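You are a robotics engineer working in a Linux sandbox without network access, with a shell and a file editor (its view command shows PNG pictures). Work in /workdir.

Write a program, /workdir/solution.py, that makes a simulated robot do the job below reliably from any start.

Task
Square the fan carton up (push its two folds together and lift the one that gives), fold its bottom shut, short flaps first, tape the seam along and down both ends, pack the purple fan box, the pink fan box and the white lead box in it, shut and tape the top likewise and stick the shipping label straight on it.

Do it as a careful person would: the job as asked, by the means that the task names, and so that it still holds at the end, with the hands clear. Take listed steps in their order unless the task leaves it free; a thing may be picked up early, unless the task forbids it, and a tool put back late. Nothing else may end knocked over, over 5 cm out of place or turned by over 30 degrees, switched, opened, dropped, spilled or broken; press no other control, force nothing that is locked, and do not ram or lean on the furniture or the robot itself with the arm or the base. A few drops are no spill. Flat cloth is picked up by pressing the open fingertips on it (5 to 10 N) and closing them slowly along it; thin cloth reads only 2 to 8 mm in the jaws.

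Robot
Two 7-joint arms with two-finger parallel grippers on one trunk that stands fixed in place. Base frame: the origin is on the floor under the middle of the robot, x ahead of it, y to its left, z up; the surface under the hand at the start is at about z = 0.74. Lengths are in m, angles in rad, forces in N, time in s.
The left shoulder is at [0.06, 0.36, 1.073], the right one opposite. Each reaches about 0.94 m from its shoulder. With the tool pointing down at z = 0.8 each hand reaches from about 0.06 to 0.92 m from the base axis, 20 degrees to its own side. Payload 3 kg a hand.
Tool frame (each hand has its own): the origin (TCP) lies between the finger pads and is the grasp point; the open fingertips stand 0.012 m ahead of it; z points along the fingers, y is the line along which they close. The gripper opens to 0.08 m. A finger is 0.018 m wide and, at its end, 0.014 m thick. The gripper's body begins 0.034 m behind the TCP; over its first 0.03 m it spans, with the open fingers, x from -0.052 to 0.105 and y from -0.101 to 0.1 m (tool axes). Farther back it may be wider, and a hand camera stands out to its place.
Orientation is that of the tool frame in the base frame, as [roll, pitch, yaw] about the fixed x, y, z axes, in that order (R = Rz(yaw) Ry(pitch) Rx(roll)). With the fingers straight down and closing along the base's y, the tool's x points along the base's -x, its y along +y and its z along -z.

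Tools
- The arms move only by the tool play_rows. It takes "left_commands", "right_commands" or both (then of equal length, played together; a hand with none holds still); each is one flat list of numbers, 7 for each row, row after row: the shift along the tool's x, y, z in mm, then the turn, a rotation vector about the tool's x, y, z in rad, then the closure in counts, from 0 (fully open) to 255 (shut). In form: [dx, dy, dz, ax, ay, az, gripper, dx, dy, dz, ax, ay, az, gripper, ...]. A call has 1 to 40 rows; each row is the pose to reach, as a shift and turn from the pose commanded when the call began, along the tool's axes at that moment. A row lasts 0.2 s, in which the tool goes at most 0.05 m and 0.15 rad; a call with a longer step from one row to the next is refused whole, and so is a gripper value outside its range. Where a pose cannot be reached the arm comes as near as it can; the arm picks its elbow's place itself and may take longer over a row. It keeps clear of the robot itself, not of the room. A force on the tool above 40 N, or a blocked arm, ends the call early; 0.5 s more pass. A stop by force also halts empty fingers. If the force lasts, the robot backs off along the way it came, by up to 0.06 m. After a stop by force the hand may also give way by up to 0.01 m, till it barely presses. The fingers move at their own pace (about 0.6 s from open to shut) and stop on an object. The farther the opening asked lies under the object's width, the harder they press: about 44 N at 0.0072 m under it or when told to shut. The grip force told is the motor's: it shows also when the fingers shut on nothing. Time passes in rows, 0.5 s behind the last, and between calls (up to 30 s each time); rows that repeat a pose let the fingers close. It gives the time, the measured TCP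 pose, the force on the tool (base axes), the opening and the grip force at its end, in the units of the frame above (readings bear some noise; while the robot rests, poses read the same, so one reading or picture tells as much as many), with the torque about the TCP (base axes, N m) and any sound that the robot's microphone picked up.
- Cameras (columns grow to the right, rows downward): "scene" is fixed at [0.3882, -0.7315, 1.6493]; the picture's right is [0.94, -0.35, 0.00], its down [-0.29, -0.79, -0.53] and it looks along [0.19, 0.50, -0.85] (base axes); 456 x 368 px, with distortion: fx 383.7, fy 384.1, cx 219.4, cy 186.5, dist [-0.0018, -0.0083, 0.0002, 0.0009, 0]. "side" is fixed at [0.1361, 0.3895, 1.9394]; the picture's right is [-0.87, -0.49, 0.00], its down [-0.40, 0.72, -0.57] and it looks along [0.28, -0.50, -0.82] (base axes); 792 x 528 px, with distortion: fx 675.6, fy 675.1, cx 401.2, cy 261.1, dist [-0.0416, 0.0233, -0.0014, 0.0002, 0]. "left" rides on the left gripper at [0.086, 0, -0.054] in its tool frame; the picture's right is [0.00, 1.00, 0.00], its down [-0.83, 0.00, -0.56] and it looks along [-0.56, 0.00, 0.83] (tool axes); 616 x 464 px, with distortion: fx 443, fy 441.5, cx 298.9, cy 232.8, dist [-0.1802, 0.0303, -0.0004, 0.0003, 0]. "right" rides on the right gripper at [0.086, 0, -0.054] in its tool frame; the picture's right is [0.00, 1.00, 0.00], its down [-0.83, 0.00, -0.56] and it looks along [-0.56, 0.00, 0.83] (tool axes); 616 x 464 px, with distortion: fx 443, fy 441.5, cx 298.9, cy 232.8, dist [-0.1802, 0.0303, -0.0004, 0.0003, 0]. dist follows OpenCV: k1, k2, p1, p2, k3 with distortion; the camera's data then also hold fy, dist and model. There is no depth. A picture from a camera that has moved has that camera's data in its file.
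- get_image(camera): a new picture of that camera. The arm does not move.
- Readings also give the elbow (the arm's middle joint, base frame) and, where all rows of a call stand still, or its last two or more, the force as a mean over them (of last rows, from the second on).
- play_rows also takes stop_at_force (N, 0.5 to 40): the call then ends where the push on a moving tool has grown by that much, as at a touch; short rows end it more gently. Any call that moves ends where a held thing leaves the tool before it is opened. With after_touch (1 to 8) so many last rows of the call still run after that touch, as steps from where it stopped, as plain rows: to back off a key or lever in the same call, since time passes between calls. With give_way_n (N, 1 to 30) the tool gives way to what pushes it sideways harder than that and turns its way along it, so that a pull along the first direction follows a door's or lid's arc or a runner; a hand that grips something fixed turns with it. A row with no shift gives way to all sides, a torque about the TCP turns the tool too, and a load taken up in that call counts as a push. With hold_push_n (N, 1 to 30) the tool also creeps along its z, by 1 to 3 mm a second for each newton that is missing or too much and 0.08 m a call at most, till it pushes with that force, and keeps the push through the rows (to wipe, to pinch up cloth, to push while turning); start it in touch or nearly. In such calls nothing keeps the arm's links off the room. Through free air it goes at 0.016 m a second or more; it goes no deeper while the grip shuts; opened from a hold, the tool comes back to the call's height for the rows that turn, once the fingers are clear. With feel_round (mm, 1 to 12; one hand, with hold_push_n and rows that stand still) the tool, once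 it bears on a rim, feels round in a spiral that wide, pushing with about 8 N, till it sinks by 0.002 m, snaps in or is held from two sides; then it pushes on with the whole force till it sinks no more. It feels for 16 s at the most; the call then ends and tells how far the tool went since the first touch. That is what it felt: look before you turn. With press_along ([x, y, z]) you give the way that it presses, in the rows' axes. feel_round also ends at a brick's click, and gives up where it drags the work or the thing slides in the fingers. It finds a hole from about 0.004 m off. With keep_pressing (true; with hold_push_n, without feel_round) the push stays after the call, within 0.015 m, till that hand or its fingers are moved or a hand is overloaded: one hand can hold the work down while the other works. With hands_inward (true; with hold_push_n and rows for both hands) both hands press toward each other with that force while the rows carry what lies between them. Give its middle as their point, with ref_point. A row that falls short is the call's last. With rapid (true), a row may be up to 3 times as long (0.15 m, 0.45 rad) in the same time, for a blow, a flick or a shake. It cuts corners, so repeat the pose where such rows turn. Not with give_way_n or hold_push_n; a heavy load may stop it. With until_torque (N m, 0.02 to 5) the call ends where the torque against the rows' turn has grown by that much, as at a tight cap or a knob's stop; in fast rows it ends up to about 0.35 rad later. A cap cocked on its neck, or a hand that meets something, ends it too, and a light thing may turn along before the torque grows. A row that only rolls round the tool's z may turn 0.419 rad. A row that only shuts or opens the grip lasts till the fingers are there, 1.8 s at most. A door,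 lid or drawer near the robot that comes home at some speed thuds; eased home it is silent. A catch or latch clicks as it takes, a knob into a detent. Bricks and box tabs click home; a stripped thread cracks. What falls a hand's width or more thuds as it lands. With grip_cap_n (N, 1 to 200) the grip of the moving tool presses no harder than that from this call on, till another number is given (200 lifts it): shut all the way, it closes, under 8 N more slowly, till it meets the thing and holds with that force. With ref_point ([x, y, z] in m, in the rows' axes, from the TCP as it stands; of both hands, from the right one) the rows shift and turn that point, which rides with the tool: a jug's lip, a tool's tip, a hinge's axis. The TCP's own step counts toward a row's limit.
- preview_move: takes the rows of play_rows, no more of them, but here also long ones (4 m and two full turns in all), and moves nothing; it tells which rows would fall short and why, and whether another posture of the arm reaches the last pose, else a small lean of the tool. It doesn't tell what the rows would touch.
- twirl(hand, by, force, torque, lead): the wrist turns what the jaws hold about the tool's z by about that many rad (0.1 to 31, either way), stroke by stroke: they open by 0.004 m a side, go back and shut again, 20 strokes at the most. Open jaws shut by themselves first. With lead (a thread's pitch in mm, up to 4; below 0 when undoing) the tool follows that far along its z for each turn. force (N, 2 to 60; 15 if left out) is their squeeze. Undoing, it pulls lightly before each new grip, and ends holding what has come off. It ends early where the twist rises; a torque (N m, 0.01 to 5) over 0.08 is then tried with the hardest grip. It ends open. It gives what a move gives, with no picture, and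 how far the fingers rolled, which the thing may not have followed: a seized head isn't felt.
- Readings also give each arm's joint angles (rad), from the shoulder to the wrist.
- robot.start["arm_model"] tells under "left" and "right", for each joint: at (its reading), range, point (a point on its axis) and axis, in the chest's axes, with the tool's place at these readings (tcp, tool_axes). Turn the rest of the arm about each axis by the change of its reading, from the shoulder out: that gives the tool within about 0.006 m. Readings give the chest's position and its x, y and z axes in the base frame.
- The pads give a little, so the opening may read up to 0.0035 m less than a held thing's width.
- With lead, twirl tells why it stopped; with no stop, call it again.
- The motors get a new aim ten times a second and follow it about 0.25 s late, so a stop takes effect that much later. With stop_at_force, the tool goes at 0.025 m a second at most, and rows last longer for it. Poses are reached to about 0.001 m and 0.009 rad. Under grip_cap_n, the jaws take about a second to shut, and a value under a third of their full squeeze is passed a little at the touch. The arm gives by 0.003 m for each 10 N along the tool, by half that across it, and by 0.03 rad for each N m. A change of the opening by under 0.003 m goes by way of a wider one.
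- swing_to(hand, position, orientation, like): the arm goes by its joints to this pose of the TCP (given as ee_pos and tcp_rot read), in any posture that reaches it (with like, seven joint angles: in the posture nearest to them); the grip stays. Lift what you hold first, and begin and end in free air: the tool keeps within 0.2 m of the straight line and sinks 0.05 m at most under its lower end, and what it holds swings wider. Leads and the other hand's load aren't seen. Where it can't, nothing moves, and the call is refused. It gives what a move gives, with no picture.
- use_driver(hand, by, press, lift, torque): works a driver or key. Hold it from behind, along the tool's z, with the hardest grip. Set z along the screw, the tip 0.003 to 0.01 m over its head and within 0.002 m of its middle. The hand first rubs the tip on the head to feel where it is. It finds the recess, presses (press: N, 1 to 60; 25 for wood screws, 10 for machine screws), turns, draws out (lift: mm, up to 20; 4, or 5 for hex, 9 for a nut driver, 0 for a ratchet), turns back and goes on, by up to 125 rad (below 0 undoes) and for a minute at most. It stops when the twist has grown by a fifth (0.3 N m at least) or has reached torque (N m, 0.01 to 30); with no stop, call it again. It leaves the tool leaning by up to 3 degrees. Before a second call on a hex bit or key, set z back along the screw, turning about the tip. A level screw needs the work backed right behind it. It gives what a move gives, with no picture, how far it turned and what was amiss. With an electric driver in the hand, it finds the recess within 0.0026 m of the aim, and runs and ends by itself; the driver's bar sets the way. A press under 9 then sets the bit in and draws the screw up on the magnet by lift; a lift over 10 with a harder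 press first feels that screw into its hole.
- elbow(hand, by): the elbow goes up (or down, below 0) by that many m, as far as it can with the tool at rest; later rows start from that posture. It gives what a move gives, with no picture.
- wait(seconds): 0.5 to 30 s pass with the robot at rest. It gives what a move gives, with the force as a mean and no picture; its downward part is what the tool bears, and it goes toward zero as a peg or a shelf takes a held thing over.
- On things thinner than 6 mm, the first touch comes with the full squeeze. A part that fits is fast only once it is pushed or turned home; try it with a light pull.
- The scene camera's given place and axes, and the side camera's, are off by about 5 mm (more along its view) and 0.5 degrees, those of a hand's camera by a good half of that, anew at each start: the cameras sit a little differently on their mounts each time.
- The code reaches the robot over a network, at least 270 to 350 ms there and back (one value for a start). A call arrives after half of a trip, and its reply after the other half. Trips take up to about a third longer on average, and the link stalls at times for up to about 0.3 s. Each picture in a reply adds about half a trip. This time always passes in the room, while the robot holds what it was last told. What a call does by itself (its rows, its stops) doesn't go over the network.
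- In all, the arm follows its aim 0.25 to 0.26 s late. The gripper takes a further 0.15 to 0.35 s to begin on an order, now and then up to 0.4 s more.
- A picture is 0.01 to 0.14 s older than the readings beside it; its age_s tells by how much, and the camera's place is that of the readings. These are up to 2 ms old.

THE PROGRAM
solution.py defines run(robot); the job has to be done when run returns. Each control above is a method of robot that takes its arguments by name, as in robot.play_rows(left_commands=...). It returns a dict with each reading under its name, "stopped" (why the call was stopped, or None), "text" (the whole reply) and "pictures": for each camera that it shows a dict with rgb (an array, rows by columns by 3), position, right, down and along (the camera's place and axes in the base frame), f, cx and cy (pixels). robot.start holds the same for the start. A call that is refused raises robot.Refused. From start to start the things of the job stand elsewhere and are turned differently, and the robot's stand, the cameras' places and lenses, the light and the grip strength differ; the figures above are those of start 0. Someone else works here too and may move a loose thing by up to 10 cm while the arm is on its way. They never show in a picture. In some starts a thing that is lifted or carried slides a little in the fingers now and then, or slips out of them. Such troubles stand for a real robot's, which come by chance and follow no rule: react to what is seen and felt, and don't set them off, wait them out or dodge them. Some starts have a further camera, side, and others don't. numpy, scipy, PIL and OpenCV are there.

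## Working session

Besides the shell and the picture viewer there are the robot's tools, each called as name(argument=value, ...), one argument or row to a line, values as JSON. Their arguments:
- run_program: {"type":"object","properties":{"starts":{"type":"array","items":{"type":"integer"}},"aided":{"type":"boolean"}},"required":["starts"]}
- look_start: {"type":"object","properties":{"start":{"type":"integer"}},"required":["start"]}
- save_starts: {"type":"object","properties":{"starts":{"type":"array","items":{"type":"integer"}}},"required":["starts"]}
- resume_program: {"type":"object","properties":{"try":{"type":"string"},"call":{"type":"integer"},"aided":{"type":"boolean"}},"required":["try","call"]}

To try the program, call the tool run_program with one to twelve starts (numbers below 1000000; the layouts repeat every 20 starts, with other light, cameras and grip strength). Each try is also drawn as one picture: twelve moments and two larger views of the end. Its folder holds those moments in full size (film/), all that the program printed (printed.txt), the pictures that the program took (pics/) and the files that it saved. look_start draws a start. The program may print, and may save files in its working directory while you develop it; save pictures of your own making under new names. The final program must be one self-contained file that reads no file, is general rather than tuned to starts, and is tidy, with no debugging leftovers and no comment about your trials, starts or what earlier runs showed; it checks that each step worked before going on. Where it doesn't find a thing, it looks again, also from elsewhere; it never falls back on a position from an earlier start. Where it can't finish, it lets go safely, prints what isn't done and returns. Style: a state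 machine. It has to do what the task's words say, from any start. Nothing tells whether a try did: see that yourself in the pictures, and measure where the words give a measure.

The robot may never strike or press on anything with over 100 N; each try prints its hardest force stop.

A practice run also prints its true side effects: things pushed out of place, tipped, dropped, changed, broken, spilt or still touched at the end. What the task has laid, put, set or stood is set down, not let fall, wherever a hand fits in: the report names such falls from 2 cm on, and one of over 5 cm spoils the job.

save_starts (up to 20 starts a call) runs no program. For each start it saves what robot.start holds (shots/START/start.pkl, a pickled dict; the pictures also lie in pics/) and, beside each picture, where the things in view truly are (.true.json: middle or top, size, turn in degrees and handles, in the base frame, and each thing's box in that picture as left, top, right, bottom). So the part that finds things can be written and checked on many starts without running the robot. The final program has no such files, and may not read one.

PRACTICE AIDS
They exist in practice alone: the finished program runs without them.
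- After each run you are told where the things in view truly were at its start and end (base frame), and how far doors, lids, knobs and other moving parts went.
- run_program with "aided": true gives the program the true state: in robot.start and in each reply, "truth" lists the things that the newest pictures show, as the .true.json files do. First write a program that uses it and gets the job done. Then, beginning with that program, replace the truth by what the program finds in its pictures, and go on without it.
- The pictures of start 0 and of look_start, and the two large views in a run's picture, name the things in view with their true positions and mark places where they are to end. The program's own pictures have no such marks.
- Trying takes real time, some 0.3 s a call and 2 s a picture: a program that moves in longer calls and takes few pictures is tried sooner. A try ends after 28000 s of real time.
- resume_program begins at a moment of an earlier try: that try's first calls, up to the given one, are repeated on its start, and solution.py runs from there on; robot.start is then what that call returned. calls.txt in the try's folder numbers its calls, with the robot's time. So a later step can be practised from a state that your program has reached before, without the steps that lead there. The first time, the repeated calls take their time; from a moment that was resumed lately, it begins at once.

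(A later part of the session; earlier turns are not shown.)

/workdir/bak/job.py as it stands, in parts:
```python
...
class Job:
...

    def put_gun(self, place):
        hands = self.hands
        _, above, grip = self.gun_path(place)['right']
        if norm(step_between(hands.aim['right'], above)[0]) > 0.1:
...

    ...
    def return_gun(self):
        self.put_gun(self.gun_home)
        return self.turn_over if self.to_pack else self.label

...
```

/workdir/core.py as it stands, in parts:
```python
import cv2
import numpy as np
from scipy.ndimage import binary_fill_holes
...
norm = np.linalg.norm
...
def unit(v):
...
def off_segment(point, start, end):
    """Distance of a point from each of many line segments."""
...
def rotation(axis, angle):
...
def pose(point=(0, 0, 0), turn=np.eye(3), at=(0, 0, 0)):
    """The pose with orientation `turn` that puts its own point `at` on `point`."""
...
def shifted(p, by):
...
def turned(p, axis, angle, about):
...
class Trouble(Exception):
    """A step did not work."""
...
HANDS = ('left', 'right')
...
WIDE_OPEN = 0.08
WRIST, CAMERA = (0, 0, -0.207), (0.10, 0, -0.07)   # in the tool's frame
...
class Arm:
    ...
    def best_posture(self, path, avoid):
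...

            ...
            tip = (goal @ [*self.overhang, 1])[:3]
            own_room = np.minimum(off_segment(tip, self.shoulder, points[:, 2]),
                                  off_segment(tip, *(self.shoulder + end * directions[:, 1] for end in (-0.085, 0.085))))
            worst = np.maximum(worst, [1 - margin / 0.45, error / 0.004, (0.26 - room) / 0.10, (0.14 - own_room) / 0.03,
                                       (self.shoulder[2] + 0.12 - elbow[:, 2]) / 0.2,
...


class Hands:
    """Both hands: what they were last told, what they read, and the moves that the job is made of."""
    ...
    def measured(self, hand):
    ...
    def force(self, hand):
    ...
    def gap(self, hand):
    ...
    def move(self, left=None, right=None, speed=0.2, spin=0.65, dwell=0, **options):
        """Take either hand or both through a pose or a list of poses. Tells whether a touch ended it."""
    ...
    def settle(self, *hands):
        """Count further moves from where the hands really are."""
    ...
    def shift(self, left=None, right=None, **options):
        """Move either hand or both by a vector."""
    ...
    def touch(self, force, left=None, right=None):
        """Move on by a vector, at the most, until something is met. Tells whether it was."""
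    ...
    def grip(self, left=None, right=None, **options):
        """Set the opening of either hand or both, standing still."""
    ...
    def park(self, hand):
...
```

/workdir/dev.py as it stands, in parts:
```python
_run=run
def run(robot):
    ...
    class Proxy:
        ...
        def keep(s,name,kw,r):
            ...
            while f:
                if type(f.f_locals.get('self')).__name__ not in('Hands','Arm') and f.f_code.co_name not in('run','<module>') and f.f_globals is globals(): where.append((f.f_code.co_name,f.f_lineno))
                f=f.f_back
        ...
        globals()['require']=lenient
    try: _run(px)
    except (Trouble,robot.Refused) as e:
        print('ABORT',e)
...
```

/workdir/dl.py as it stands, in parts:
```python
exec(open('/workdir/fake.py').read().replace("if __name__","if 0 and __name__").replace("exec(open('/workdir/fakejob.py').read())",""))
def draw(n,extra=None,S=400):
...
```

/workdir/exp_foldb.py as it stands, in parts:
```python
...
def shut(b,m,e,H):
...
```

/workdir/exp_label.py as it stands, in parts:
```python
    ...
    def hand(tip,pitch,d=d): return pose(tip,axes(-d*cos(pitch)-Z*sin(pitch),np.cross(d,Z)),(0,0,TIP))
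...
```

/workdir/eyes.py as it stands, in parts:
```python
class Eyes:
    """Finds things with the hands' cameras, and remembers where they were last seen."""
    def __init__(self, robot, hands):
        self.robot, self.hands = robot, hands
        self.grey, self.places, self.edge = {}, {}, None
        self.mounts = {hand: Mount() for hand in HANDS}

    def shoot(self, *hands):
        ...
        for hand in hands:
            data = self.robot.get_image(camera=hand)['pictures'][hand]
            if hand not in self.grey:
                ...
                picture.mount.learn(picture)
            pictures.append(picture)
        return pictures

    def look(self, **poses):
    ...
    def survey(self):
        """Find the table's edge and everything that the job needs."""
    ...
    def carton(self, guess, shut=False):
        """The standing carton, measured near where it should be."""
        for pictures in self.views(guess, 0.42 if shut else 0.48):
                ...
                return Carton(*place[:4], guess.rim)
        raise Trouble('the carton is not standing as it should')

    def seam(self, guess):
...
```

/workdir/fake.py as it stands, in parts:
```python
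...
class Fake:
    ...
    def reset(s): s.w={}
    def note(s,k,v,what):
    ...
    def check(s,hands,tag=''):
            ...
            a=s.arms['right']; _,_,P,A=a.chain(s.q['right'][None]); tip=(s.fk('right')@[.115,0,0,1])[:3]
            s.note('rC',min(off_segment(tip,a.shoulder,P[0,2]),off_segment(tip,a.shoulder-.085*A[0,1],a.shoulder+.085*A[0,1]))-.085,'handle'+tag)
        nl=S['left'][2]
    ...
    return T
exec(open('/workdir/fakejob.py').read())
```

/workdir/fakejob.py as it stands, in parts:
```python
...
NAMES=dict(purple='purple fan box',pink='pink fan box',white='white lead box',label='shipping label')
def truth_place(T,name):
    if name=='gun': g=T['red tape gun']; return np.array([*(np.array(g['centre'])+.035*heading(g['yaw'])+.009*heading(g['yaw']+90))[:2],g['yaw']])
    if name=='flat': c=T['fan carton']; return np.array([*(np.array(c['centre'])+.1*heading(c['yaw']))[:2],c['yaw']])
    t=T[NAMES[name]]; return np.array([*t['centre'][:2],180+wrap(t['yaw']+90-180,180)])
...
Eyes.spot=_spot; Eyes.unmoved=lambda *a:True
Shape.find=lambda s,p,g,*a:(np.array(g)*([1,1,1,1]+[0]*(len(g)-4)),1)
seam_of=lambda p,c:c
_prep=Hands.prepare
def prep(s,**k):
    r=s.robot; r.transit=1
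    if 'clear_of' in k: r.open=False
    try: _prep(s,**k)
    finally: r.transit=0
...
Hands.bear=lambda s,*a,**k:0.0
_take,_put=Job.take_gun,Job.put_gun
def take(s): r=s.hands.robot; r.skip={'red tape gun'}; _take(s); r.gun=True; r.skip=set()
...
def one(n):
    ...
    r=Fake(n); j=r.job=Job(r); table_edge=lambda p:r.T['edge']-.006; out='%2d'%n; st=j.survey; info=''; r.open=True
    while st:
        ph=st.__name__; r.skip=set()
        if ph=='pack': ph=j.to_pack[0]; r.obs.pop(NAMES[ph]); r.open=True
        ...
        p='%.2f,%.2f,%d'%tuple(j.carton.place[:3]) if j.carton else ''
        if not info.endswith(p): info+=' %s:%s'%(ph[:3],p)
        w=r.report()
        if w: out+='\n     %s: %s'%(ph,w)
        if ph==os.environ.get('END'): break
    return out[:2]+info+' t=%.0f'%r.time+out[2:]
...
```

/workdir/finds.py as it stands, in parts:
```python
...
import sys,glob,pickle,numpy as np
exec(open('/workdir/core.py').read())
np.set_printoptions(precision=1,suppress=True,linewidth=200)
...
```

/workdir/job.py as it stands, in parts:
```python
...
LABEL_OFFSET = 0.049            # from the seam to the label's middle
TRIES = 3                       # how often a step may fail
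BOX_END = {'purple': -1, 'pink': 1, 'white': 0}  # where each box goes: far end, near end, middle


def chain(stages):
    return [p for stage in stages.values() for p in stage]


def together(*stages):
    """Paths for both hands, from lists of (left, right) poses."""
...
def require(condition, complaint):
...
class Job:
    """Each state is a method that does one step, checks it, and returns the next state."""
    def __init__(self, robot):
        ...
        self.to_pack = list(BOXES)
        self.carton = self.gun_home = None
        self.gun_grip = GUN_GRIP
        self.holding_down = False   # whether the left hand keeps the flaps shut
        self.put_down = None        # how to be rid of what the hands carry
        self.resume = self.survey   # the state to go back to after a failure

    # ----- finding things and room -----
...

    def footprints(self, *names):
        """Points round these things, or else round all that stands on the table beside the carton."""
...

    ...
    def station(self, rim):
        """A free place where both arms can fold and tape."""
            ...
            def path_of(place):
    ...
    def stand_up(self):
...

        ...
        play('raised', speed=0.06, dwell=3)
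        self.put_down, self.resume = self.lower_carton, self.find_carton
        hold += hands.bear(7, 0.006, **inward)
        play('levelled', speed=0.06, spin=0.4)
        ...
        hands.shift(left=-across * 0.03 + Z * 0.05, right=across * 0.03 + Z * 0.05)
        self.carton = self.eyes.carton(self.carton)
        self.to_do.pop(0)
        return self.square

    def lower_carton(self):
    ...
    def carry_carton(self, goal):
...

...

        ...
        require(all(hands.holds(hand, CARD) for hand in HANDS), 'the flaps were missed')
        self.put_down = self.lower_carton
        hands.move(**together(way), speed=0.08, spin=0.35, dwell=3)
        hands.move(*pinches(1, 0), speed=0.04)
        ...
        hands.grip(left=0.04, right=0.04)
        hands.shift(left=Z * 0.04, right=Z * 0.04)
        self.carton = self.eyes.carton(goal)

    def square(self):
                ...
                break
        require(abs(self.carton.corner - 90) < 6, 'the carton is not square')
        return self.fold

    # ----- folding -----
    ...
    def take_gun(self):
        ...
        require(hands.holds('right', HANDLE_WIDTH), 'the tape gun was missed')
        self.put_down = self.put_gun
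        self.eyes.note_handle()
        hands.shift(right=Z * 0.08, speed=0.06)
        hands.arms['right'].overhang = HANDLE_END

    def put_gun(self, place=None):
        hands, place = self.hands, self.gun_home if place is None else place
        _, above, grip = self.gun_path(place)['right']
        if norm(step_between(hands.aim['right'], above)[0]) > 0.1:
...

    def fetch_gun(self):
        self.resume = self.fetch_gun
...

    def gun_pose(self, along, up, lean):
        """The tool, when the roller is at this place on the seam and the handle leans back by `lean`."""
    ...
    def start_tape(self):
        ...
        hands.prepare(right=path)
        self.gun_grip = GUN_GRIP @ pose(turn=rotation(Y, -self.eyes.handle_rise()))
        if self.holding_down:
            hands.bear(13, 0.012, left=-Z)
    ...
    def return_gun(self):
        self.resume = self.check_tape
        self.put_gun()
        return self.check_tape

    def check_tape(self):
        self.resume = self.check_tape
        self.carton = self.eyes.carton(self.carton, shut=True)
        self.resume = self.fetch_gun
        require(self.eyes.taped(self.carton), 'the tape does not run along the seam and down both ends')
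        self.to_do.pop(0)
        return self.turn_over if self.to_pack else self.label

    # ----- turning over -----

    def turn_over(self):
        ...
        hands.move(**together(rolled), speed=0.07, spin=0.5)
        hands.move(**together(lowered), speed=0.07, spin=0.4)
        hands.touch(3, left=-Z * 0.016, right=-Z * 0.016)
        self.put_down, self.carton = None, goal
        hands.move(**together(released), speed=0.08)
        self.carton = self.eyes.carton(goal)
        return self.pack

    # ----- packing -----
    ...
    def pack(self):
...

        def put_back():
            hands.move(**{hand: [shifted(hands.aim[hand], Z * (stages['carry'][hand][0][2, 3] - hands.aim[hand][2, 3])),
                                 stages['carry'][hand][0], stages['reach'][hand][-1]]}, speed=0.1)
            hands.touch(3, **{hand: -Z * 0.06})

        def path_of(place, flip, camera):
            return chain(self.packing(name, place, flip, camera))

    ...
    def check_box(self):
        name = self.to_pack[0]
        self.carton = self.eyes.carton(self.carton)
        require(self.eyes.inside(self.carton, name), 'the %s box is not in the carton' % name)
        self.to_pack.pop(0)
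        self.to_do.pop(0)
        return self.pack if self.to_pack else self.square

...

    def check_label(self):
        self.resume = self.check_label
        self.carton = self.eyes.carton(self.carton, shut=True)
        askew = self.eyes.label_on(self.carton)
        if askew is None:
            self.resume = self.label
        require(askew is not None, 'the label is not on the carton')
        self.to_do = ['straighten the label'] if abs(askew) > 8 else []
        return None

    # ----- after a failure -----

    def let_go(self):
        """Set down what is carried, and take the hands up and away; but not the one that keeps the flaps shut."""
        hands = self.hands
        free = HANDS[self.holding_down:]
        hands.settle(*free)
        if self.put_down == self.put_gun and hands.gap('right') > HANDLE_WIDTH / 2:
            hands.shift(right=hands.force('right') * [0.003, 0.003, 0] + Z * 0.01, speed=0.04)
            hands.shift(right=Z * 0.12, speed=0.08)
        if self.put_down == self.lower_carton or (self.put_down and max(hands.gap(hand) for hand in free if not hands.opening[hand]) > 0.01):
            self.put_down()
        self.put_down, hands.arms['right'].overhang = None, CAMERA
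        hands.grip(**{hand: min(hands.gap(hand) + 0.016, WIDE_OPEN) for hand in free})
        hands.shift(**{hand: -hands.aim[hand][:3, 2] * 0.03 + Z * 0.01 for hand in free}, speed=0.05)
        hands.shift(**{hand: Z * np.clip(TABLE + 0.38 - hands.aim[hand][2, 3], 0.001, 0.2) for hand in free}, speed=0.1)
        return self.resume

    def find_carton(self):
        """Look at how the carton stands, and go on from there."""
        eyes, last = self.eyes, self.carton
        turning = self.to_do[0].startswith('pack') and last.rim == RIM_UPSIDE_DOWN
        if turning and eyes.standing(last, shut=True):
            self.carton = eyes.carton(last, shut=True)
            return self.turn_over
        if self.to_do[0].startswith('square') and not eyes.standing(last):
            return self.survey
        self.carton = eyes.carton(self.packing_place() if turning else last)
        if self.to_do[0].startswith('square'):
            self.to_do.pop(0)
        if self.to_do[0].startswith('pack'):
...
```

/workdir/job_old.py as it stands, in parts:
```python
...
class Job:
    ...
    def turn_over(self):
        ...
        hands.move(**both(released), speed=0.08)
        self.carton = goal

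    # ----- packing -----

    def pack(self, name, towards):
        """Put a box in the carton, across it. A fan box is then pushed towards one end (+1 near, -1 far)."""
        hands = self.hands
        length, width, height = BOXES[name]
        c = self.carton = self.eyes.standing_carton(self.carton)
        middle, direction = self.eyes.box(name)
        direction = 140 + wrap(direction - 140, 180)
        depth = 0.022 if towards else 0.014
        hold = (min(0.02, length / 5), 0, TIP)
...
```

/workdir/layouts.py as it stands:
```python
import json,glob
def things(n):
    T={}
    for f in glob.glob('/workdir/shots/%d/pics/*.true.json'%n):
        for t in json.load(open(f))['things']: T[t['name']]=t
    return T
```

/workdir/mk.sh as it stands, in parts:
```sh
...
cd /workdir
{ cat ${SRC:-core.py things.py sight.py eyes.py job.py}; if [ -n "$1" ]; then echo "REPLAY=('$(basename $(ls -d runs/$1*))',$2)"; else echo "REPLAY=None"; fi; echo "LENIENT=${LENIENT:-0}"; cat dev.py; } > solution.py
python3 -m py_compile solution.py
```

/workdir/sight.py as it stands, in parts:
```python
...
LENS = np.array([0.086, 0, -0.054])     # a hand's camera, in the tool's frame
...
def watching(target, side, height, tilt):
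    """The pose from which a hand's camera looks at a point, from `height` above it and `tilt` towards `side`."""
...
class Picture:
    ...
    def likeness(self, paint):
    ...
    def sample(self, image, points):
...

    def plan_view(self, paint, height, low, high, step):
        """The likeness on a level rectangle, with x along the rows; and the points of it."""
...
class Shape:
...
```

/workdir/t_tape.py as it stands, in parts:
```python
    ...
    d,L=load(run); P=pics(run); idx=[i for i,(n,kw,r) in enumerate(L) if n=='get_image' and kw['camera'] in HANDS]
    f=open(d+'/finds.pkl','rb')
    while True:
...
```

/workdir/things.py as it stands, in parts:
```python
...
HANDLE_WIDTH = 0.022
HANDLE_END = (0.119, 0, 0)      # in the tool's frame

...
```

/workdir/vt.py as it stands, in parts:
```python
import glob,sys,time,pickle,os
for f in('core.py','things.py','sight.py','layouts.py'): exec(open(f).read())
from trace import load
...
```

```bash
cd /workdir && python3 - <<'EOF'
import re
s=open('job.py').read()
def rep(a,b,cnt=1):
    global s
    assert s.count(a)>=1,a
    s=s.replace(a,b,cnt)
def section(start,end,new):
    global s
    i=s.index(start); j=s.index(end,i) if end else len(s)
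    s=s[:i]+new+s[j:]
s=re.sub(r"        self\.resume = self\.\w+\n","",s)
rep("        self.put_down, self.resume = self.lower_carton, self.find_carton\n","        self.put_down = self.lower_carton\n")
rep("        self.resume = self.survey   # the state to go back to after a failure\n","")
rep('''TRIES = 3                       # how often a step may fail
''','')
rep('''far end, near end, middle
''','''far end, near end, middle
TRIES = 4                       # how often a state is entered for one step of the job
AFTER_FAILURE = {'make_room': 'survey', 'stand_up': 'check_standing', 'square': 'check_standing', 'fold': 'check_standing',
                 'start_tape': 'fetch_gun', 'run_tape': 'fetch_gun', 'end_tape': 'fetch_gun', 'return_gun': 'check_tape',
                 'turn_over': 'check_turned', 'pack': 'check_box', 'label': 'check_label'}     # any other is tried again
''')
rep('''        self.carton = self.gun_home = None
        self.gun_grip = GUN_GRIP
''','''        self.carton = self.gun_home = None
        self.gun_grip, self.handle_widths, self.end_lean, self.weight = GUN_GRIP, None, None, None
''')
rep('''    def footprints(self''','''    def find_carton(self, guess, shut=False):
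        found = self.eyes.carton(guess, shut)
        require(found, 'the carton is not standing as it should')
        self.carton = found

    def footprints(self''')
rep('''        self.carton = self.eyes.carton(self.carton)
        self.to_do.pop(0)
        return self.square
''','''        return self.check_standing

    def check_standing(self):
        found = self.eyes.carton(self.carton)
        if not found:
            return self.survey if self.to_pack else self.check_standing
        self.carton = found
        return self.square
''')
rep('''        hands.shift(left=Z * 0.04, right=Z * 0.04)
        self.carton = self.eyes.carton(goal)
''','''        hands.shift(left=Z * 0.04, right=Z * 0.04)
        self.find_carton(goal)
''')
rep('''        require(abs(self.carton.corner - 90) < 6, 'the carton is not square')
''','''        require(abs(self.carton.corner - 90) < 6, 'the carton is not square')
        self.to_do = [step for step in self.to_do if step != 'square the carton up']
''')
rep('''        self.put_down = self.put_gun
        self.eyes.note_handle()
''','''        self.put_down, self.handle_widths = self.withdraw_gun, self.eyes.handle_widths()
''')
rep('''    def put_gun(self, place=None):
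        hands, place = self.hands, self.gun_home if place is None else place
''','''    def put_gun(self, place):
        hands = self.hands
''')
rep('''    def fetch_gun(self):''','''    def withdraw_gun(self):
        """Take the gun off whatever it touches and put it back, if it is still in the hand."""
        hands = self.hands
        if hands.gap('right') > HANDLE_WIDTH / 2:
            hands.shift(right=np.clip(hands.force('right') * 0.003, -0.012, 0.012) * [1, 1, 0] + Z * 0.005, speed=0.04)
            hands.shift(right=Z * 0.1, speed=0.08)
            self.put_gun(self.gun_home)

    def fetch_gun(self):''')
rep("        self.put_gun()\n","        self.put_gun(self.gun_home)\n")
rep('''        self.gun_grip = GUN_GRIP @ pose(turn=rotation(Y, -self.eyes.handle_rise()))
''','''        pivot = handle_pivot(self.handle_widths, self.eyes.handle_widths())
        require(abs(pivot) < 8, 'the tape gun has slid in the fingers')
        self.gun_grip = GUN_GRIP @ pose(turn=rotation(Y, -pivot * (pivot > 1.1)))
''')
section('''    def check_tape(self):''','''    # ----- turning over''','''    def check_tape(self):
        self.find_carton(self.carton, shut=True)
        if not self.eyes.taped(self.carton):
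            return self.fetch_gun
        self.to_do.pop(0)
        return self.turn_over if self.to_pack else self.label

''')
rep('''        hands.move(**together(lowered), speed=0.07, spin=0.4)
        hands.touch(3, left=-Z * 0.016, right=-Z * 0.016)
        self.put_down, self.carton = None, goal
        hands.move(**together(released), speed=0.08)
        self.carton = self.eyes.carton(goal)
        return self.pack
''','''        self.carton = goal
        hands.move(**together(lowered), speed=0.07, spin=0.4)
        hands.touch(3, left=-Z * 0.016, right=-Z * 0.016)
        self.put_down = None
        hands.move(**together(released), speed=0.08)
        return self.check_turned

    def check_turned(self):
        upright = self.carton.rim == RIM_UPRIGHT
        self.find_carton(self.carton, shut=not upright)
        return self.pack if upright else self.turn_over
''')
section('''        def put_back():''','''        def path_of(place, flip''','''        def put_back():
            if hands.gap(hand) > width / 2:
                high, above = stages['carry'][hand][0], stages['reach'][hand][-1]
                hands.move(**{hand: [shifted(hands.aim[hand], Z * (high - hands.aim[hand])[2, 3]), high, above]}, speed=0.1)
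                hands.touch(3, **{hand: -Z * 0.06})

''')
rep('''        name = self.to_pack[0]
        self.carton = self.eyes.carton(self.carton)
        require(self.eyes.inside(self.carton, name), 'the %s box is not in the carton' % name)
        self.to_pack.pop(0)
        self.to_do.pop(0)
''','''        name = self.to_pack[0]
        self.find_carton(self.carton)
        if self.eyes.inside(self.carton, name, BOX_END[name]):
            self.to_pack.pop(0)
            self.to_do.pop(0)
''')
section('''    def check_label(self):''',None,'''    def check_label(self):
        self.find_carton(self.carton, shut=True)
        askew = self.eyes.label_on(self.carton, -LABEL_OFFSET)
        if askew is None:
            return self.label
        self.to_do = ['straighten the label'] if abs(askew) > 8 else []
        return None

    # ----- after a failure -----

    def let_go(self):
        """Set down what is carried, and take the hands up and away; but not one that keeps the flaps shut."""
        hands = self.hands
        free = ['right'] if self.holding_down else HANDS
        hands.settle(*free)
        if self.put_down:
            self.put_down()
        self.put_down, hands.arms['right'].overhang = None, CAMERA
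        hands.grip(**{hand: min(hands.gap(hand) + 0.016, WIDE_OPEN) for hand in free})
        hands.shift(**{hand: Z * 0.01 - hands.aim[hand][:3, 2] * 0.03 for hand in free}, speed=0.05)
        hands.shift(**{hand: Z * np.clip(TABLE + 0.28 - hands.aim[hand][2, 3], 0.001, 0.2) for hand in free}, speed=0.1)


def attempt(action):
    """What the action returns, and whether it ran to its end."""
    try:
        return action(), True
    except Exception as trouble:
        print('  %s failed: %s' % (action.__name__, trouble))
        return None, False


def run(robot):
    job = Job(robot)
    state, entered = job.survey, Counter()
    while state and entered[state, job.to_do[0]] < TRIES:
        print(state.__name__)
        entered[state, job.to_do[0]] += 1
        following, worked = attempt(state)
        if not worked and any(attempt(job.let_go)[1] for _ in range(TRIES)):
            following = getattr(job, AFTER_FAILURE.get(state.__name__, state.__name__))
        state = following
    if job.to_do:
        job.holding_down = False
        attempt(job.let_go)
    print('Not done: %s.' % '; '.join(job.to_do) if job.to_do else 'All done.')
''')
open('job.py','w').write(s)

s=open('core.py').read()
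rep("import cv2\n","from collections import Counter\n\nimport cv2\n")
open('core.py','w').write(s)

s=open('things.py').read()
rep("HANDLE_END =","GRIP_STIFFNESS = 25             # N m for each radian that the gun is twisted in the jaws\nHANDLE_END =")
open('things.py','w').write(s)

s=open('eyes.py').read()
rep("        self.grey, self.places, self.edge = {}, {}, None\n","        self.grey, self.places, self.edge, self.latest = {}, {}, None, []\n")
rep("            pictures.append(picture)\n        return pictures","            pictures.append(picture)\n        self.latest = pictures\n        return pictures")
rep('''        """The standing carton, measured near where it should be."""''','''        """The standing carton, measured near where it should be; or None."""''')
rep("        raise Trouble('the carton is not standing as it should')\n","        return None\n")
s+='''
    def handle_widths(self):
        """How wide the gun's handle looks in the right hand, at a few places along it."""
        picture, = self.shoot('right')
        grid = np.dstack(np.broadcast_arrays(np.linspace(0.058, 0.075, 9)[:, None], np.arange(-0.018, 0.018, 0.0001), -0.015))
        return (picture.sample(picture.likeness('red'), placed(grid, self.hands.measured('right'))) > 0.5).sum(1)

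    def taped(self, carton):
        """Tells whether tape runs along the seam and down both ends, as seen from beyond each of them."""
        seam = carton.point(np.linspace(-0.115, 0.115, 24)[:, None], 0, LID)
        on_seam, on_ends = False, []
        for sign in (1, -1):
            wall = carton.point(sign * OUTER_LENGTH, 0, LID - np.linspace(0.012, 0.036, 7)[:, None])
            picture, = self.look(right=watching(wall[3], sign * carton.end, 0.3, 22))
            on_seam |= picture.tape_on(seam, carton.side)
            on_ends.append(picture.tape_on(wall, carton.side))
        return min(np.mean(found) for found in (on_seam, *on_ends)) > 0.8

    def inside(self, carton, name, end):
        """Tells whether the latest pictures show this box in the carton, at its far end (-1), middle (0) or near end (1)."""
        length, width, height = BOXES[name]
        top = [carton.point(end * (LENGTH - width) / 2 + along * width, across * length, height - WALL)
               for along in np.linspace(-0.4, 0.4, 9) for across in np.linspace(-0.45, 0.45, 19)]
        return max(picture.share(name, top) for picture in self.latest) > 0.25

    def label_on(self, carton, across):
        """How far askew the label is on the shut carton in the latest pictures; or None if it is not there."""
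        height = carton.rim + LID
        shape = Shape.rigid('white', block(LABEL_LENGTH, LABEL_WIDTH, height + 0.0001, height))
        place, sureness = shape.find(self.latest, (*carton.point(0, across, 0)[:2], carton.direction), 0.05, 30)
        return place[2] - carton.direction if sureness > 0.62 else None
'''
open('eyes.py','w').write(s)

s=open('sight.py').read()
rep('''    def plan_view(self''','''    def tape_on(self, points, side):
        """For each of these points on card, whether it is browner than the card to both sides of it."""
        blue = self.sample(np.where(self.free > 0, self.tone[..., 1] - self.tone[..., 0], np.nan),
                           points[:, None] + side * np.array([[-0.045], [0.045], [-0.008], [0.008]]))
        return blue[:, :2].mean(1) - blue[:, 2:].mean(1) > 0.25

    def plan_view(self''')
s+='''

def handle_pivot(widths_before, widths_now):
    """By how much the gun's handle has tipped up towards the camera, which makes it look wider."""
    return np.degrees(0.66 * (1 - np.percentile(widths_before / np.maximum(widths_now, 1), 70)))
'''
open('sight.py','w').write(s)
EOF
python3 - <<'EOF'
s=open('/workdir/dev.py').read()
s=s.replace('''    try: _run(px)
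''','''    def watch(name,forced):
        f=getattr(Eyes,name)
        def g(*a):
            r=f(*a); print('  ',name,r)
            return forced if name in FORCED else r
        setattr(Eyes,name,g)
    watch('taped',True); watch('inside',True); watch('label_on',0)
    _hp=handle_pivot
    def hp(*a): r=_hp(*a); print('   pivot %.1f'%r); return r
    globals()['handle_pivot']=hp
    _att=attempt
    def att(action):
        def wrapped():
            try: return action()
            except Exception as e:
                if not isinstance(e,(Trouble,robot.Refused)): print(traceback.format_exc()[-600:])
                raise
        wrapped.__name__=action.__name__
        return _att(wrapped)
    globals()['attempt']=att
    def quiet(*a,**k):
        if len(a)==1 and hasattr(Job,str(a[0])): open('states.txt','a').write('%d %s\\n'%(px.n,a[0]))
        else: _print('#%d'%px.n,*a,**k)
    globals()['print']=quiet
    try: _run(px)
''').replace("not in('run','<module>')","not in('run','<module>','attempt','att','wrapped','g')")
open('/workdir/dev.py','w').write(s)
s=open('/workdir/mk.sh').read().replace('cat dev.py','echo "FORCED=\'${FORCED}\'"; cat dev.py'); open('/workdir/mk.sh','w').write(s)
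s=open('/workdir/fakejob.py').read()
s=s.replace("Shape.find=lambda","Eyes.handle_widths=lambda s:np.ones(3); Eyes.inside=lambda *a:True; Eyes.label_on=lambda *a:0; Job.rips=lambda s:9\nclass _P: tape_on=lambda s,p,q:np.ones(len(p),bool)\nEyes.shoot=lambda s,*h:[_P()]\nShape.find=lambda")
s=s.replace("def prep(s,**k):","def prep(s,*a,**k):").replace("try: _prep(s,**k)","try: _prep(s,*a,**k)")
s=s.replace("        if not info.endswith(p)","        if ph=='start_tape': info+=' L%d'%j.end_lean; continue_=0\n        if p not in info[-32:]")
open('/workdir/fakejob.py','w').write(s)
s=open('/workdir/core.py').read()
a='''            own_room = np.minimum(off_segment(tip, self.shoulder, points[:, 2]),
                                  off_segment(tip, *(self.shoulder + end * directions[:, 1] for end in (-0.085, 0.085))))
'''
b='''            own_links = ((self.shoulder, points[:, 2]), [self.shoulder + end * directions[:, 1] for end in (-0.085, 0.085)])
            own_room = np.minimum(off_segment(tip, self.shoulder, self.shoulder - Z * 0.33),
                                  np.minimum(*(off_segment(tip, *link) for link in own_links)))
'''
assert a in s; open('/workdir/core.py','w').write(s.replace(a,b))
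s=open('/workdir/fake.py').read()
s=s.replace("s.note('rC',min(off_segment(tip,a.shoulder,P[0,2]),","s.note('rC',min(off_segment(tip,a.shoulder,a.shoulder-Z*.33),off_segment(tip,a.shoulder,P[0,2]),")
open('/workdir/fake.py','w').write(s)
EOF
cd /workdir; export OMP_NUM_THREADS=1 OPENBLAS_NUM_THREADS=1; cat > t_in.py <<'EOF'
exec(open('vt.py').read()); exec(open('eyes.py').read())
for run in sys.argv[1:]:
    d,L=load(run); P=pics(run); idx=[i for i,(n,kw,r) in enumerate(L) if n=='get_image' and kw['camera'] in HANDS]
    f=open(d+'/finds.pkl','rb'); e=Eyes(None,None)
    while True:
        try: n,fn,name,g,(pl,s),T=pickle.load(f)
        except EOFError: break
        if name!='carton' or fn!='carton' or T['fan carton']['centre'][2]>.84 or pl is None: continue
        c=Carton(*pl[:4],RIM_UPRIGHT); e.latest=[P[idx.index(i)] for i in(n-1,n) if i in idx]; o=''
        if len(g)==4: print(run,n,'label',e.label_on(c,-.049)); continue
        for nm,end in (('purple',-1),('pink',1),('white',0)):
            length,width,height=BOXES[nm]
            top=[c.point(end*(LENGTH-width)/2+a*width,b*length,height-WALL) for a in np.linspace(-.4,.4,9) for b in np.linspace(-.45,.45,19)]
            o+=' | '+nm+' '+' '.join('%.2f'%p.share(nm,top) for p in e.latest)
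        print(run,n,o)
EOF
python3 t_in.py 045_start22 045_start26 045_start30 045_start36
```

```text
045_start22 178  | purple 0.00 0.00 | pink 0.00 0.00 | white 0.00 0.00
045_start22 208  | purple 0.77 0.70 | pink 0.00 0.00 | white 0.00 0.00
045_start22 238  | purple 0.76 0.71 | pink 0.58 0.41 | white 0.00 0.00
045_start22 260  | purple 0.78 0.71 | pink 0.58 0.41 | white 0.00 0.08
045_start22 276  | purple 0.77 0.81 | pink 0.59 0.34 | white 0.00 0.17
045_start22 362 label None
045_start22 415 label -0.38472610275022134
045_start26 162  | purple 0.00 0.00 | pink 0.00 0.00 | white 0.00 0.00
045_start26 192  | purple 0.72 0.69 | pink 0.00 0.00 | white 0.00 0.00
045_start26 222  | purple 0.73 0.70 | pink 0.68 0.34 | white 0.00 0.00
045_start26 244  | purple 0.72 0.70 | pink 0.65 0.34 | white 0.00 0.02
045_start26 260  | purple 0.69 0.74 | pink 0.66 0.45 | white 0.01 0.16
045_start26 350 label None
045_start26 403 label 0.25554060410075863
045_start30 176  | purple 0.00 0.00 | pink 0.00 0.00 | white 0.00 0.00
045_start30 206  | purple 0.75 0.70 | pink 0.00 0.00 | white 0.00 0.00
045_start30 236  | purple 0.75 0.71 | pink 0.61 0.28 | white 0.00 0.00
045_start30 258  | purple 0.75 0.70 | pink 0.61 0.28 | white 0.00 0.00
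045_start30 274  | purple 0.75 0.81 | pink 0.60 0.41 | white 0.00 0.02
045_start30 363 label None
045_start30 414 label -0.06405243795583715
045_start36 159  | purple 0.00 0.00 | pink 0.00 0.00 | white 0.00 0.00
045_start36 189  | purple 0.67 0.65 | pink 0.00 0.00 | white 0.00 0.00
045_start36 219  | purple 0.69 0.67 | pink 0.59 0.36 | white 0.00 0.00
045_start36 235  | purple 0.67 0.68 | pink 0.59 0.37 | white 0.00 0.00
045_start36 257  | purple 0.67 0.68 | pink 0.60 0.38 | white 0.00 0.00
045_start36 273  | purple 0.73 0.74 | pink 0.65 0.40 | white 0.00 0.01
045_start36 360 label None
045_start36 412 label 0.24873048823261001
```

```bash
cd /workdir; export OMP_NUM_THREADS=1 OPENBLAS_NUM_THREADS=1; time python3 fake.py 2>&1 | cut -c1-250
```

```text
 0 sta:0.52,-0.35,221 squ:0.52,-0.28,205 L-66 sta:0.53,-0.27,205 tur:0.48,-0.32,180 squ:0.52,-0.27,205 L-66 sta:0.53,-0.27,205 t=990
     stand_up: lJ 0.054 j3@sta235
     check_standing: rC -0.005 carton:13@loo25
     check_tape: rE -0.067 [ 0.68 -0.2   1.16]@loo25; rJ 0.000 j7@loo25; AA -0.020 l40/5~@loo25; HH -0.020 r5/body~@loo25
     turn_over: rE -0.039 [ 0.66 -0.23  1.16]@tur546; rJ 0.000 j7@tur546; AA 0.017 l85/6@tur546
     check_tape: rE -0.060 [ 0.68 -0.2   1.06]@loo25; rJ 0.000 j7@loo25; AA -0.047 l16/4~@loo25; HH -0.064 r4/body~@loo25
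     label: rE -0.034 [ 0.66 -0.23  1.07]@lab684; rJ 0.000 j7@lab684; AA -0.043 l44/4~@lab684; HH -0.057 r4/body~@lab684
 1 sta:0.38,-0.17,221 squ:0.40,-0.12,220 L-48 sta:0.41,-0.11,220 tur:0.41,-0.12,180 squ:0.40,-0.12,220 L-48 sta:0.41,-0.11,220 t=1021
     check_tape: rJ 0.071 j7~@loo25
     start_tape: rC -0.018 leaflet:link12@sta447
     end_tape: rC 0.005 handle@rol428
     check_tape: rJ 0.071 j7~@loo25; AA 0.013 l68/8@loo25
     label: AA -0.012 l8/7@lab701
 2 sta:0.53,-0.24,221 squ:0.54,-0.19,201 L-60 sta:0.55,-0.19,201 tur:0.53,-0.23,180 squ:0.54,-0.12,201 L-66 sta:0.55,-0.12,201 t=998
     check_tape: AA -0.004 l14/6@loo25; HH -0.004 r6/body@loo25
     fold: lJ 0.065 j7@fol340
     end_tape: lJ 0.043 j7@end499
 3 sta:0.46,-0.36,221 squ:0.48,-0.34,210 L-66 sta:0.49,-0.33,210 tur:0.46,-0.36,180 squ:0.48,-0.26,210 L-66 sta:0.49,-0.25,210 t=1038
     stand_up: lJ 0.060 j5@pla223
     check_standing: rC -0.005 carton:13@loo25
     fold: AA -0.041 l12/0@fol324
     check_tape: rJ 0.030 j7@loo25; AA -0.040 l16/5~@loo25; HH -0.041 r5/body~@loo25
     turn_over: rJ 0.051 j2@tur546
     white: rC 0.003 label:h18@pac626
     start_tape: rC 0.005 leaflet:link12@sta447
     check_tape: rE -0.033 [ 0.63 -0.17  1.06]@loo25; rJ 0.000 j2@loo25; AA -0.045 l42/4~@loo25; HH -0.077 r4/body~@loo25
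     label: rE -0.008 [ 0.62 -0.2   1.07]@lab684; rJ 0.000 j7@lab684; AA -0.038 l44/4~@lab684; HH -0.045 r4/body~@lab684
 4 sta:0.43,-0.24,221 squ:0.45,-0.14,215 L-48 sta:0.46,-0.13,215 tur:0.46,-0.15,180 squ:0.45,-0.14,215 L-48 sta:0.46,-0.13,215 t=971
     check_tape: AA 0.007 l67/8@loo25; HH 0.003 r8/back@loo25
     turn_over: lC 0.002 purple:h54@tur556
     white: lC 0.007 label:h56@pac625
     check_tape: AA -0.005 l68/8@loo25; HH -0.007 r8/back@loo25
     label: AA 0.020 l68/8@lab684
 5 sta:0.43,-0.25,221 squ:0.45,-0.19,214 L-48 sta:0.46,-0.18,214 tur:0.46,-0.22,180 squ:0.45,-0.19,214 L-48 sta:0.46,-0.18,214 t=979
     check_tape: rJ 0.075 j7~@loo25; AA 0.007 l68/8@loo25; HH 0.004 r8/back@loo25
     start_tape: rC 0.007 leaflet:link12@sta447
     end_tape: lJ 0.046 j3@end499
     check_tape: rJ 0.075 j7~@loo25; AA -0.005 l70/8@loo25; HH -0.007 r8/back@loo25
 6 sta:0.52,-0.16,221 squ:0.52,-0.12,205 L-66 sta:0.53,-0.12,205 tur:0.48,-0.15,180 squ:0.52,-0.12,205 L-66 sta:0.53,-0.12,205 t=967
     check_tape: rJ 0.077 j7~@loo25
     run_tape: lE -0.079 [ 0.46 -0.08  0.89]@run478; lJ 0.000 j3@run478
     end_tape: lE -0.011 [ 0.46 -0.06  0.9 ]@end499; lJ 0.000 j3@end499
     check_tape: rJ 0.077 j7~@loo25
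     label: AA 0.009 l39/8@lab702; HH 0.009 r8/body@lab702
 7 sta:0.43,-0.15,221 squ:0.45,-0.12,214 L-48 sta:0.46,-0.11,214 tur:0.46,-0.12,180 squ:0.45,-0.12,214 L-48 sta:0.46,-0.11,214 t=971
     check_tape: AA 0.007 l67/8@loo25; HH 0.004 r8/back@loo25
     start_tape: rC 0.007 leaflet:link12@sta447
     check_tape: AA -0.003 l68/8@loo25; HH -0.006 r8/back@loo25
 8 sta:0.43,-0.18,221 squ:0.45,-0.14,215 L-48 sta:0.46,-0.13,215 tur:0.46,-0.18,180 squ:0.45,-0.12,215 L-48 sta:0.46,-0.11,215 t=994
     check_tape: AA 0.007 l67/8@loo25; HH 0.003 r8/back@loo25
     check_tape: AA -0.003 l68/8@loo25; HH -0.005 r8/back@loo25
     label: AA -0.041 l7/7@lab698; HH 0.009 r8/body@lab702
 9 sta:0.52,-0.31,221 squ:0.52,-0.23,205 L-60 sta:0.53,-0.23,205 tur:0.47,-0.27,180 squ:0.52,-0.23,205 L-60 sta:0.53,-0.23,205 t=1002
     check_standing: rC -0.005 carton:13@loo25
     check_tape: AA 0.020 l15/6@loo25
10 sta:0.52,-0.20,221 squ:0.52,-0.14,205 L-60 sta:0.53,-0.14,205 tur:0.48,-0.17,180 squ:0.52,-0.12,205 L-66 sta:0.53,-0.12,205 t=969
     check_tape: rJ 0.077 j7~@loo25
     white: lC 0.001 label:h24@pac626
     run_tape: lE -0.080 [ 0.46 -0.08  0.89]@run478; lJ 0.000 j3@run478
     end_tape: lE -0.010 [ 0.46 -0.06  0.9 ]@end499; lJ 0.000 j3@end499
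     check_tape: rJ 0.077 j7~@loo25
11 sta:0.52,-0.18,221 squ:0.52,-0.12,205 L-66 sta:0.53,-0.12,205 tur:0.50,-0.17,180 squ:0.52,-0.12,205 L-66 sta:0.53,-0.12,205 t=971
     check_tape: rJ 0.077 j7~@loo25
     run_tape: lE -0.081 [ 0.46 -0.08  0.89]@run478; lJ 0.000 j3@run478
     end_tape: lE -0.010 [ 0.46 -0.06  0.9 ]@end499; lJ 0.000 j3@end499
     check_tape: rJ 0.077 j7~@loo25
     label: AA -0.013 l8/6@lab702; HH 0.003 r8/body@lab702
12 sta:0.48,-0.29,221 squ:0.50,-0.20,207 L-54 sta:0.51,-0.20,207 tur:0.46,-0.25,180 squ:0.50,-0.18,207 L-54 sta:0.51,-0.18,207 t=980
     check_standing: rC 0.006 carton:90@loo25
     check_tape: AA 0.003 l15/6@loo25; HH 0.002 r6/body@loo25
     fold: lJ 0.043 j7@fol340
     end_tape: lJ 0.053 j7@end499
     check_tape: AA -0.017 l15/6@loo25; HH -0.017 r6/body@loo25
     label: AA 0.012 l68/8@lab684
13 sta:0.48,-0.32,221 squ:0.50,-0.25,207 L-66 sta:0.51,-0.25,207 tur:0.46,-0.27,180 squ:0.50,-0.24,207 L-66 sta:0.51,-0.24,207 t=992
     check_standing: rC -0.005 carton:40@loo25
     check_tape: rE -0.064 [ 0.66 -0.17  1.16]@loo25; rJ 0.000 j7@loo25; AA -0.011 l85/5~@loo25; HH -0.017 r5/fing~@loo25
     turn_over: rE -0.037 [ 0.64 -0.2   1.16]@tur546; rJ 0.000 j7@tur546; AA 0.002 l85/6@tur546; HH -0.002 r6/fing@tur546
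     check_tape: rJ 0.000 j7~@loo25
     label: rJ 0.035 j7@lab684; AA 0.007 l7/5@lab702
14 sta:0.38,-0.25,221 squ:0.40,-0.19,220 L-66 sta:0.41,-0.18,220 tur:0.41,-0.22,180 squ:0.40,-0.17,220 L-48 sta:0.41,-0.16,220 t=989
     check_standing: rE -0.008 [ 0.4  -0.4   1.08]@loo25
     end_tape: rC -0.001 handle@rol428
     square: rJ 0.029 j4@car265
     start_tape: rC -0.018 leaflet:link12@sta447
     end_tape: rC 0.005 handle@rol428
     check_tape: rJ 0.038 j7~@loo25; AA 0.014 l68/8@loo25
     label: rJ 0.064 j7@lab684
15 sta:0.48,-0.25,221 squ:0.50,-0.20,207 L-54 sta:0.51,-0.20,207 tur:0.46,-0.24,180 squ:0.50,-0.18,207 L-54 sta:0.51,-0.18,207 t=991
     stand_up: rC 0.002 red:h33@pla223
     check_tape: AA 0.004 l15/6@loo25; HH 0.003 r6/body@loo25
     fold: lJ 0.043 j7@fol340
     end_tape: lJ 0.053 j7@end499
     check_tape: AA -0.017 l15/6@loo25; HH -0.017 r6/body@loo25
     label: AA 0.013 l68/8@lab684
16 sta:0.54,-0.22,221 squ:0.55,-0.15,198 L-66 sta:0.56,-0.14,198 tur:0.54,-0.19,180 squ:0.55,-0.15,198 L-66 sta:0.56,-0.14,198 t=973
17 sta:0.63,-0.25,221 squ:0.64,-0.16,182 L-66 sta:0.65,-0.15,182 tur:0.63,-0.15,180 whi:0.63,-0.21,180 squ:0.64,-0.16,182 L-66 sta:0.65,-0.15,182 t=1031
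     stand_up: lJ 0.061 j4@pla223
     return_gun: rC 0.006 leaflet:h104@put381
     check_tape: rE -0.210 [ 0.81 -0.15  1.16]@loo25; rJ 0.000 j1@loo25
     turn_over: rE -0.009 [ 0.79 -0.17  1.16]@tur546; rJ 0.000 j1@tur546
     fold: lJ 0.037 j1@fol334
     return_gun: rC 0.006 leaflet:h104@put381
18 sta:0.57,-0.24,221 squ:0.57,-0.17,193 L-66 sta:0.58,-0.16,193 tur:0.57,-0.22,180 squ:0.57,-0.16,193 L-66 sta:0.58,-0.16,193 t=977
     stand_up: lC 0.006 white:h76@pla223
     label: AA 0.019 l39/9@lab701
19 sta:0.38,-0.24,221 squ:0.40,-0.20,220 L-66 sta:0.41,-0.19,220 tur:0.41,-0.22,180 squ:0.40,-0.14,220 L-48 sta:0.41,-0.13,220 t=1010
     stand_up: rJ 0.015 j2@pla223
     end_tape: rC 0.006 handle@rol428
     square: rJ 0.029 j4@car265
     start_tape: rC -0.017 leaflet:link12@sta447
     end_tape: rC 0.002 handle@rol428
     check_tape: rJ 0.071 j7~@loo25; AA 0.013 l68/8@loo25
real	7m11.743s
user	13m51.316s
sys	0m0.386s
```

```bash
cd /workdir; export OMP_NUM_THREADS=1 OPENBLAS_NUM_THREADS=1; cat > t_w.py <<'EOF'
exec(open('vt.py').read())
ims=[]
for run,n in (('045_start22',260),('045_start30',258),('045_start36',257)):
    d,L=load(run)
    for i in (n-1,n): ims.append(L[i][2]['pictures'][L[i][1]['camera']]['rgb'][...,::-1][60:360,110:510].copy())
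cv2.imwrite('v/a.jpg',np.vstack([np.hstack(ims[0::2]),np.hstack(ims[1::2])]),[1,92])
EOF
python3 t_w.py
```

```text
(no output)
```

View /workdir/v/a.jpg

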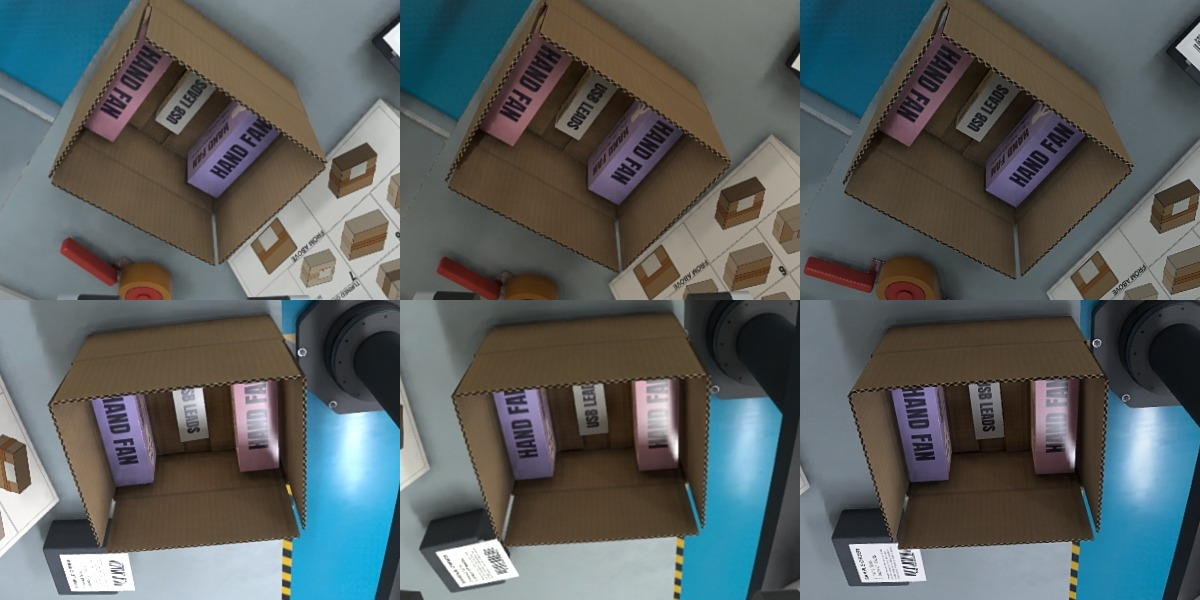

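```bash
cd /workdir; export OMP_NUM_THREADS=1 OPENBLAS_NUM_THREADS=1; sed -i "s/p.share(nm,top)/p.share('card',top)/; s/if len(g)==4: print.*/if len(g)==4: continue/" t_in.py; python3 t_in.py 045_start22 045_start26 045_start30 045_start36
```

```text
045_start22 178  | purple 0.97 0.96 | pink 0.96 0.99 | white 0.98 0.98
045_start22 208  | purple 0.15 0.21 | pink 0.96 0.99 | white 0.95 0.97
045_start22 238  | purple 0.16 0.21 | pink 0.28 0.24 | white 0.95 0.97
045_start22 260  | purple 0.15 0.21 | pink 0.28 0.24 | white 0.09 0.19
045_start22 276  | purple 0.19 0.16 | pink 0.22 0.20 | white 0.14 0.08
045_start26 162  | purple 0.98 0.99 | pink 0.97 0.98 | white 0.99 0.99
045_start26 192  | purple 0.11 0.22 | pink 0.97 0.98 | white 0.95 0.98
045_start26 222  | purple 0.11 0.22 | pink 0.15 0.24 | white 0.95 0.99
045_start26 244  | purple 0.12 0.21 | pink 0.19 0.24 | white 0.05 0.21
045_start26 260  | purple 0.19 0.15 | pink 0.20 0.18 | white 0.15 0.04
045_start30 176  | purple 0.98 0.97 | pink 0.97 0.99 | white 0.99 0.99
045_start30 206  | purple 0.13 0.21 | pink 0.97 0.99 | white 0.95 0.98
045_start30 236  | purple 0.13 0.21 | pink 0.21 0.26 | white 0.96 0.98
045_start30 258  | purple 0.14 0.21 | pink 0.22 0.25 | white 0.05 0.21
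045_start30 274  | purple 0.20 0.15 | pink 0.30 0.25 | white 0.18 0.04
045_start36 159  | purple 0.97 0.97 | pink 0.95 0.99 | white 0.99 0.99
045_start36 189  | purple 0.13 0.22 | pink 0.95 0.99 | white 0.96 0.98
045_start36 219  | purple 0.11 0.21 | pink 0.20 0.23 | white 0.96 0.98
045_start36 235  | purple 0.11 0.21 | pink 0.20 0.22 | white 0.97 0.98
045_start36 257  | purple 0.12 0.21 | pink 0.21 0.22 | white 0.06 0.16
045_start36 273  | purple 0.20 0.16 | pink 0.21 0.18 | white 0.16 0.10
```

```bash
cd /workdir; export OMP_NUM_THREADS=1 OPENBLAS_NUM_THREADS=1; python3 - <<'EOF'
s=open('eyes.py').read()
def rep(a,b,cnt=1):
    global s
    assert s.count(a)>=1,a
    s=s.replace(a,b,cnt)
def section(start,end,new):
    global s
    i=s.index(start); j=s.index(end,i) if end else len(s)
    s=s[:i]+new+s[j:]
rep("return max(picture.share(name, top) for picture in self.latest) > 0.25","return min(picture.share('card', top) for picture in self.latest) < 0.75")
section("    def taped(","    def inside(",'''    def taped(self, carton):
        """Tells whether tape runs along the seam in the latest pictures, and down both ends."""
        seam = carton.point(np.linspace(-0.115, 0.115, 24)[:, None], 0, LID)
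        found = [np.any([picture.tape_on(seam, carton.side) for picture in self.latest], axis=0)]
        self.hands.park('left')
        for sign, beyond, height in ((1, 0.12, 0.5), (-1, 0.075, 0.38)):
            wall = carton.point(sign * OUTER_LENGTH, 0, LID - np.linspace(0.012, 0.036, 7)[:, None])
            offset, height = sign * carton.end * beyond + carton.side * 0.14, TABLE + height - wall[3, 2]
            view = watching(wall[3], unit(offset), height, np.degrees(np.arctan2(norm(offset), height)))
            picture, = self.look(right=turned(view, Y, 12 * sign, placed(LENS, view)))
            found.append(picture.tape_on(wall, carton.side))
        return min(map(np.mean, found)) > 0.8

''')
open('eyes.py','w').write(s)
s=open('fakejob.py').read()
s=s.replace("_take,_put=","def _feel(s,along,up,lean): s.hands.move(right=s.gun_pose(along,up,lean)); return np.sign(along)*(OUTER_LENGTH+ROLLER)\nJob.feel_wall=_feel\n_take,_put=")
s=s.replace("        if ph==os.environ.get('END')","        if ph==os.environ.get('END') or (os.environ.get('TOP') and ph=='stand_up' and 0)").replace("    while st:\n","""    if os.environ.get('TOP'):
        j.survey(); r.reset(); j.to_pack=[]; j.to_do=j.to_do[-2:]; [r.obs.pop(NAMES[b]) for b in BOXES]; j.carton=j.station(RIM_UPRIGHT); j.find_carton(j.carton); st=j.square; r.reset()
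    while st:
""")
open('fakejob.py','w').write(s)
EOF
cat >> fakejob.py <<'EOF'
if os.environ.get('P'):
    _plan=Hands.plan
    def plan(s,*a,**k):
        r=_plan(s,*a,**k); f=sys._getframe(1)
        while not isinstance(f.f_locals.get('self'),Job): f=f.f_back
        print('      plan',f.f_code.co_name,f.f_lineno,{h:(v[1],round(v[2],2)) for h,v in r.items()}); return r
    Hands.plan=plan
EOF
TOP=1 P=1 python3 fake.py 6 | cut -c1-220
```

```text
Still running in the background as job /tmp/bash_jobs.1000/b4b09b641961 (pid 8576).
```

```bash
cd /workdir; kill -- -$(cat /tmp/bash_jobs.1000/b4b09b641961/pid); export OMP_NUM_THREADS=1 OPENBLAS_NUM_THREADS=1; sed -i 's/^Eyes.shoot=lambda s,\*h:\[_P()\]/def _shoot(s,*h): s.latest=[_P()]; return s.latest\nEyes.shoot=_shoot/' fakejob.py; TOP=1 P=1 timeout 100 python3 fake.py 6 | cut -c1-220
```

```text
 6 squ:0.52,-0.12,205 L-66 t=407
     run_tape: lE -0.057 [ 0.45 -0.08  0.89]@run478; lJ 0.000 j3@run478
     end_tape: lE -0.021 [ 0.45 -0.07  0.9 ]@end499; lJ 0.000 j3@end499
     label: AA 0.010 l39/8@lab702
```

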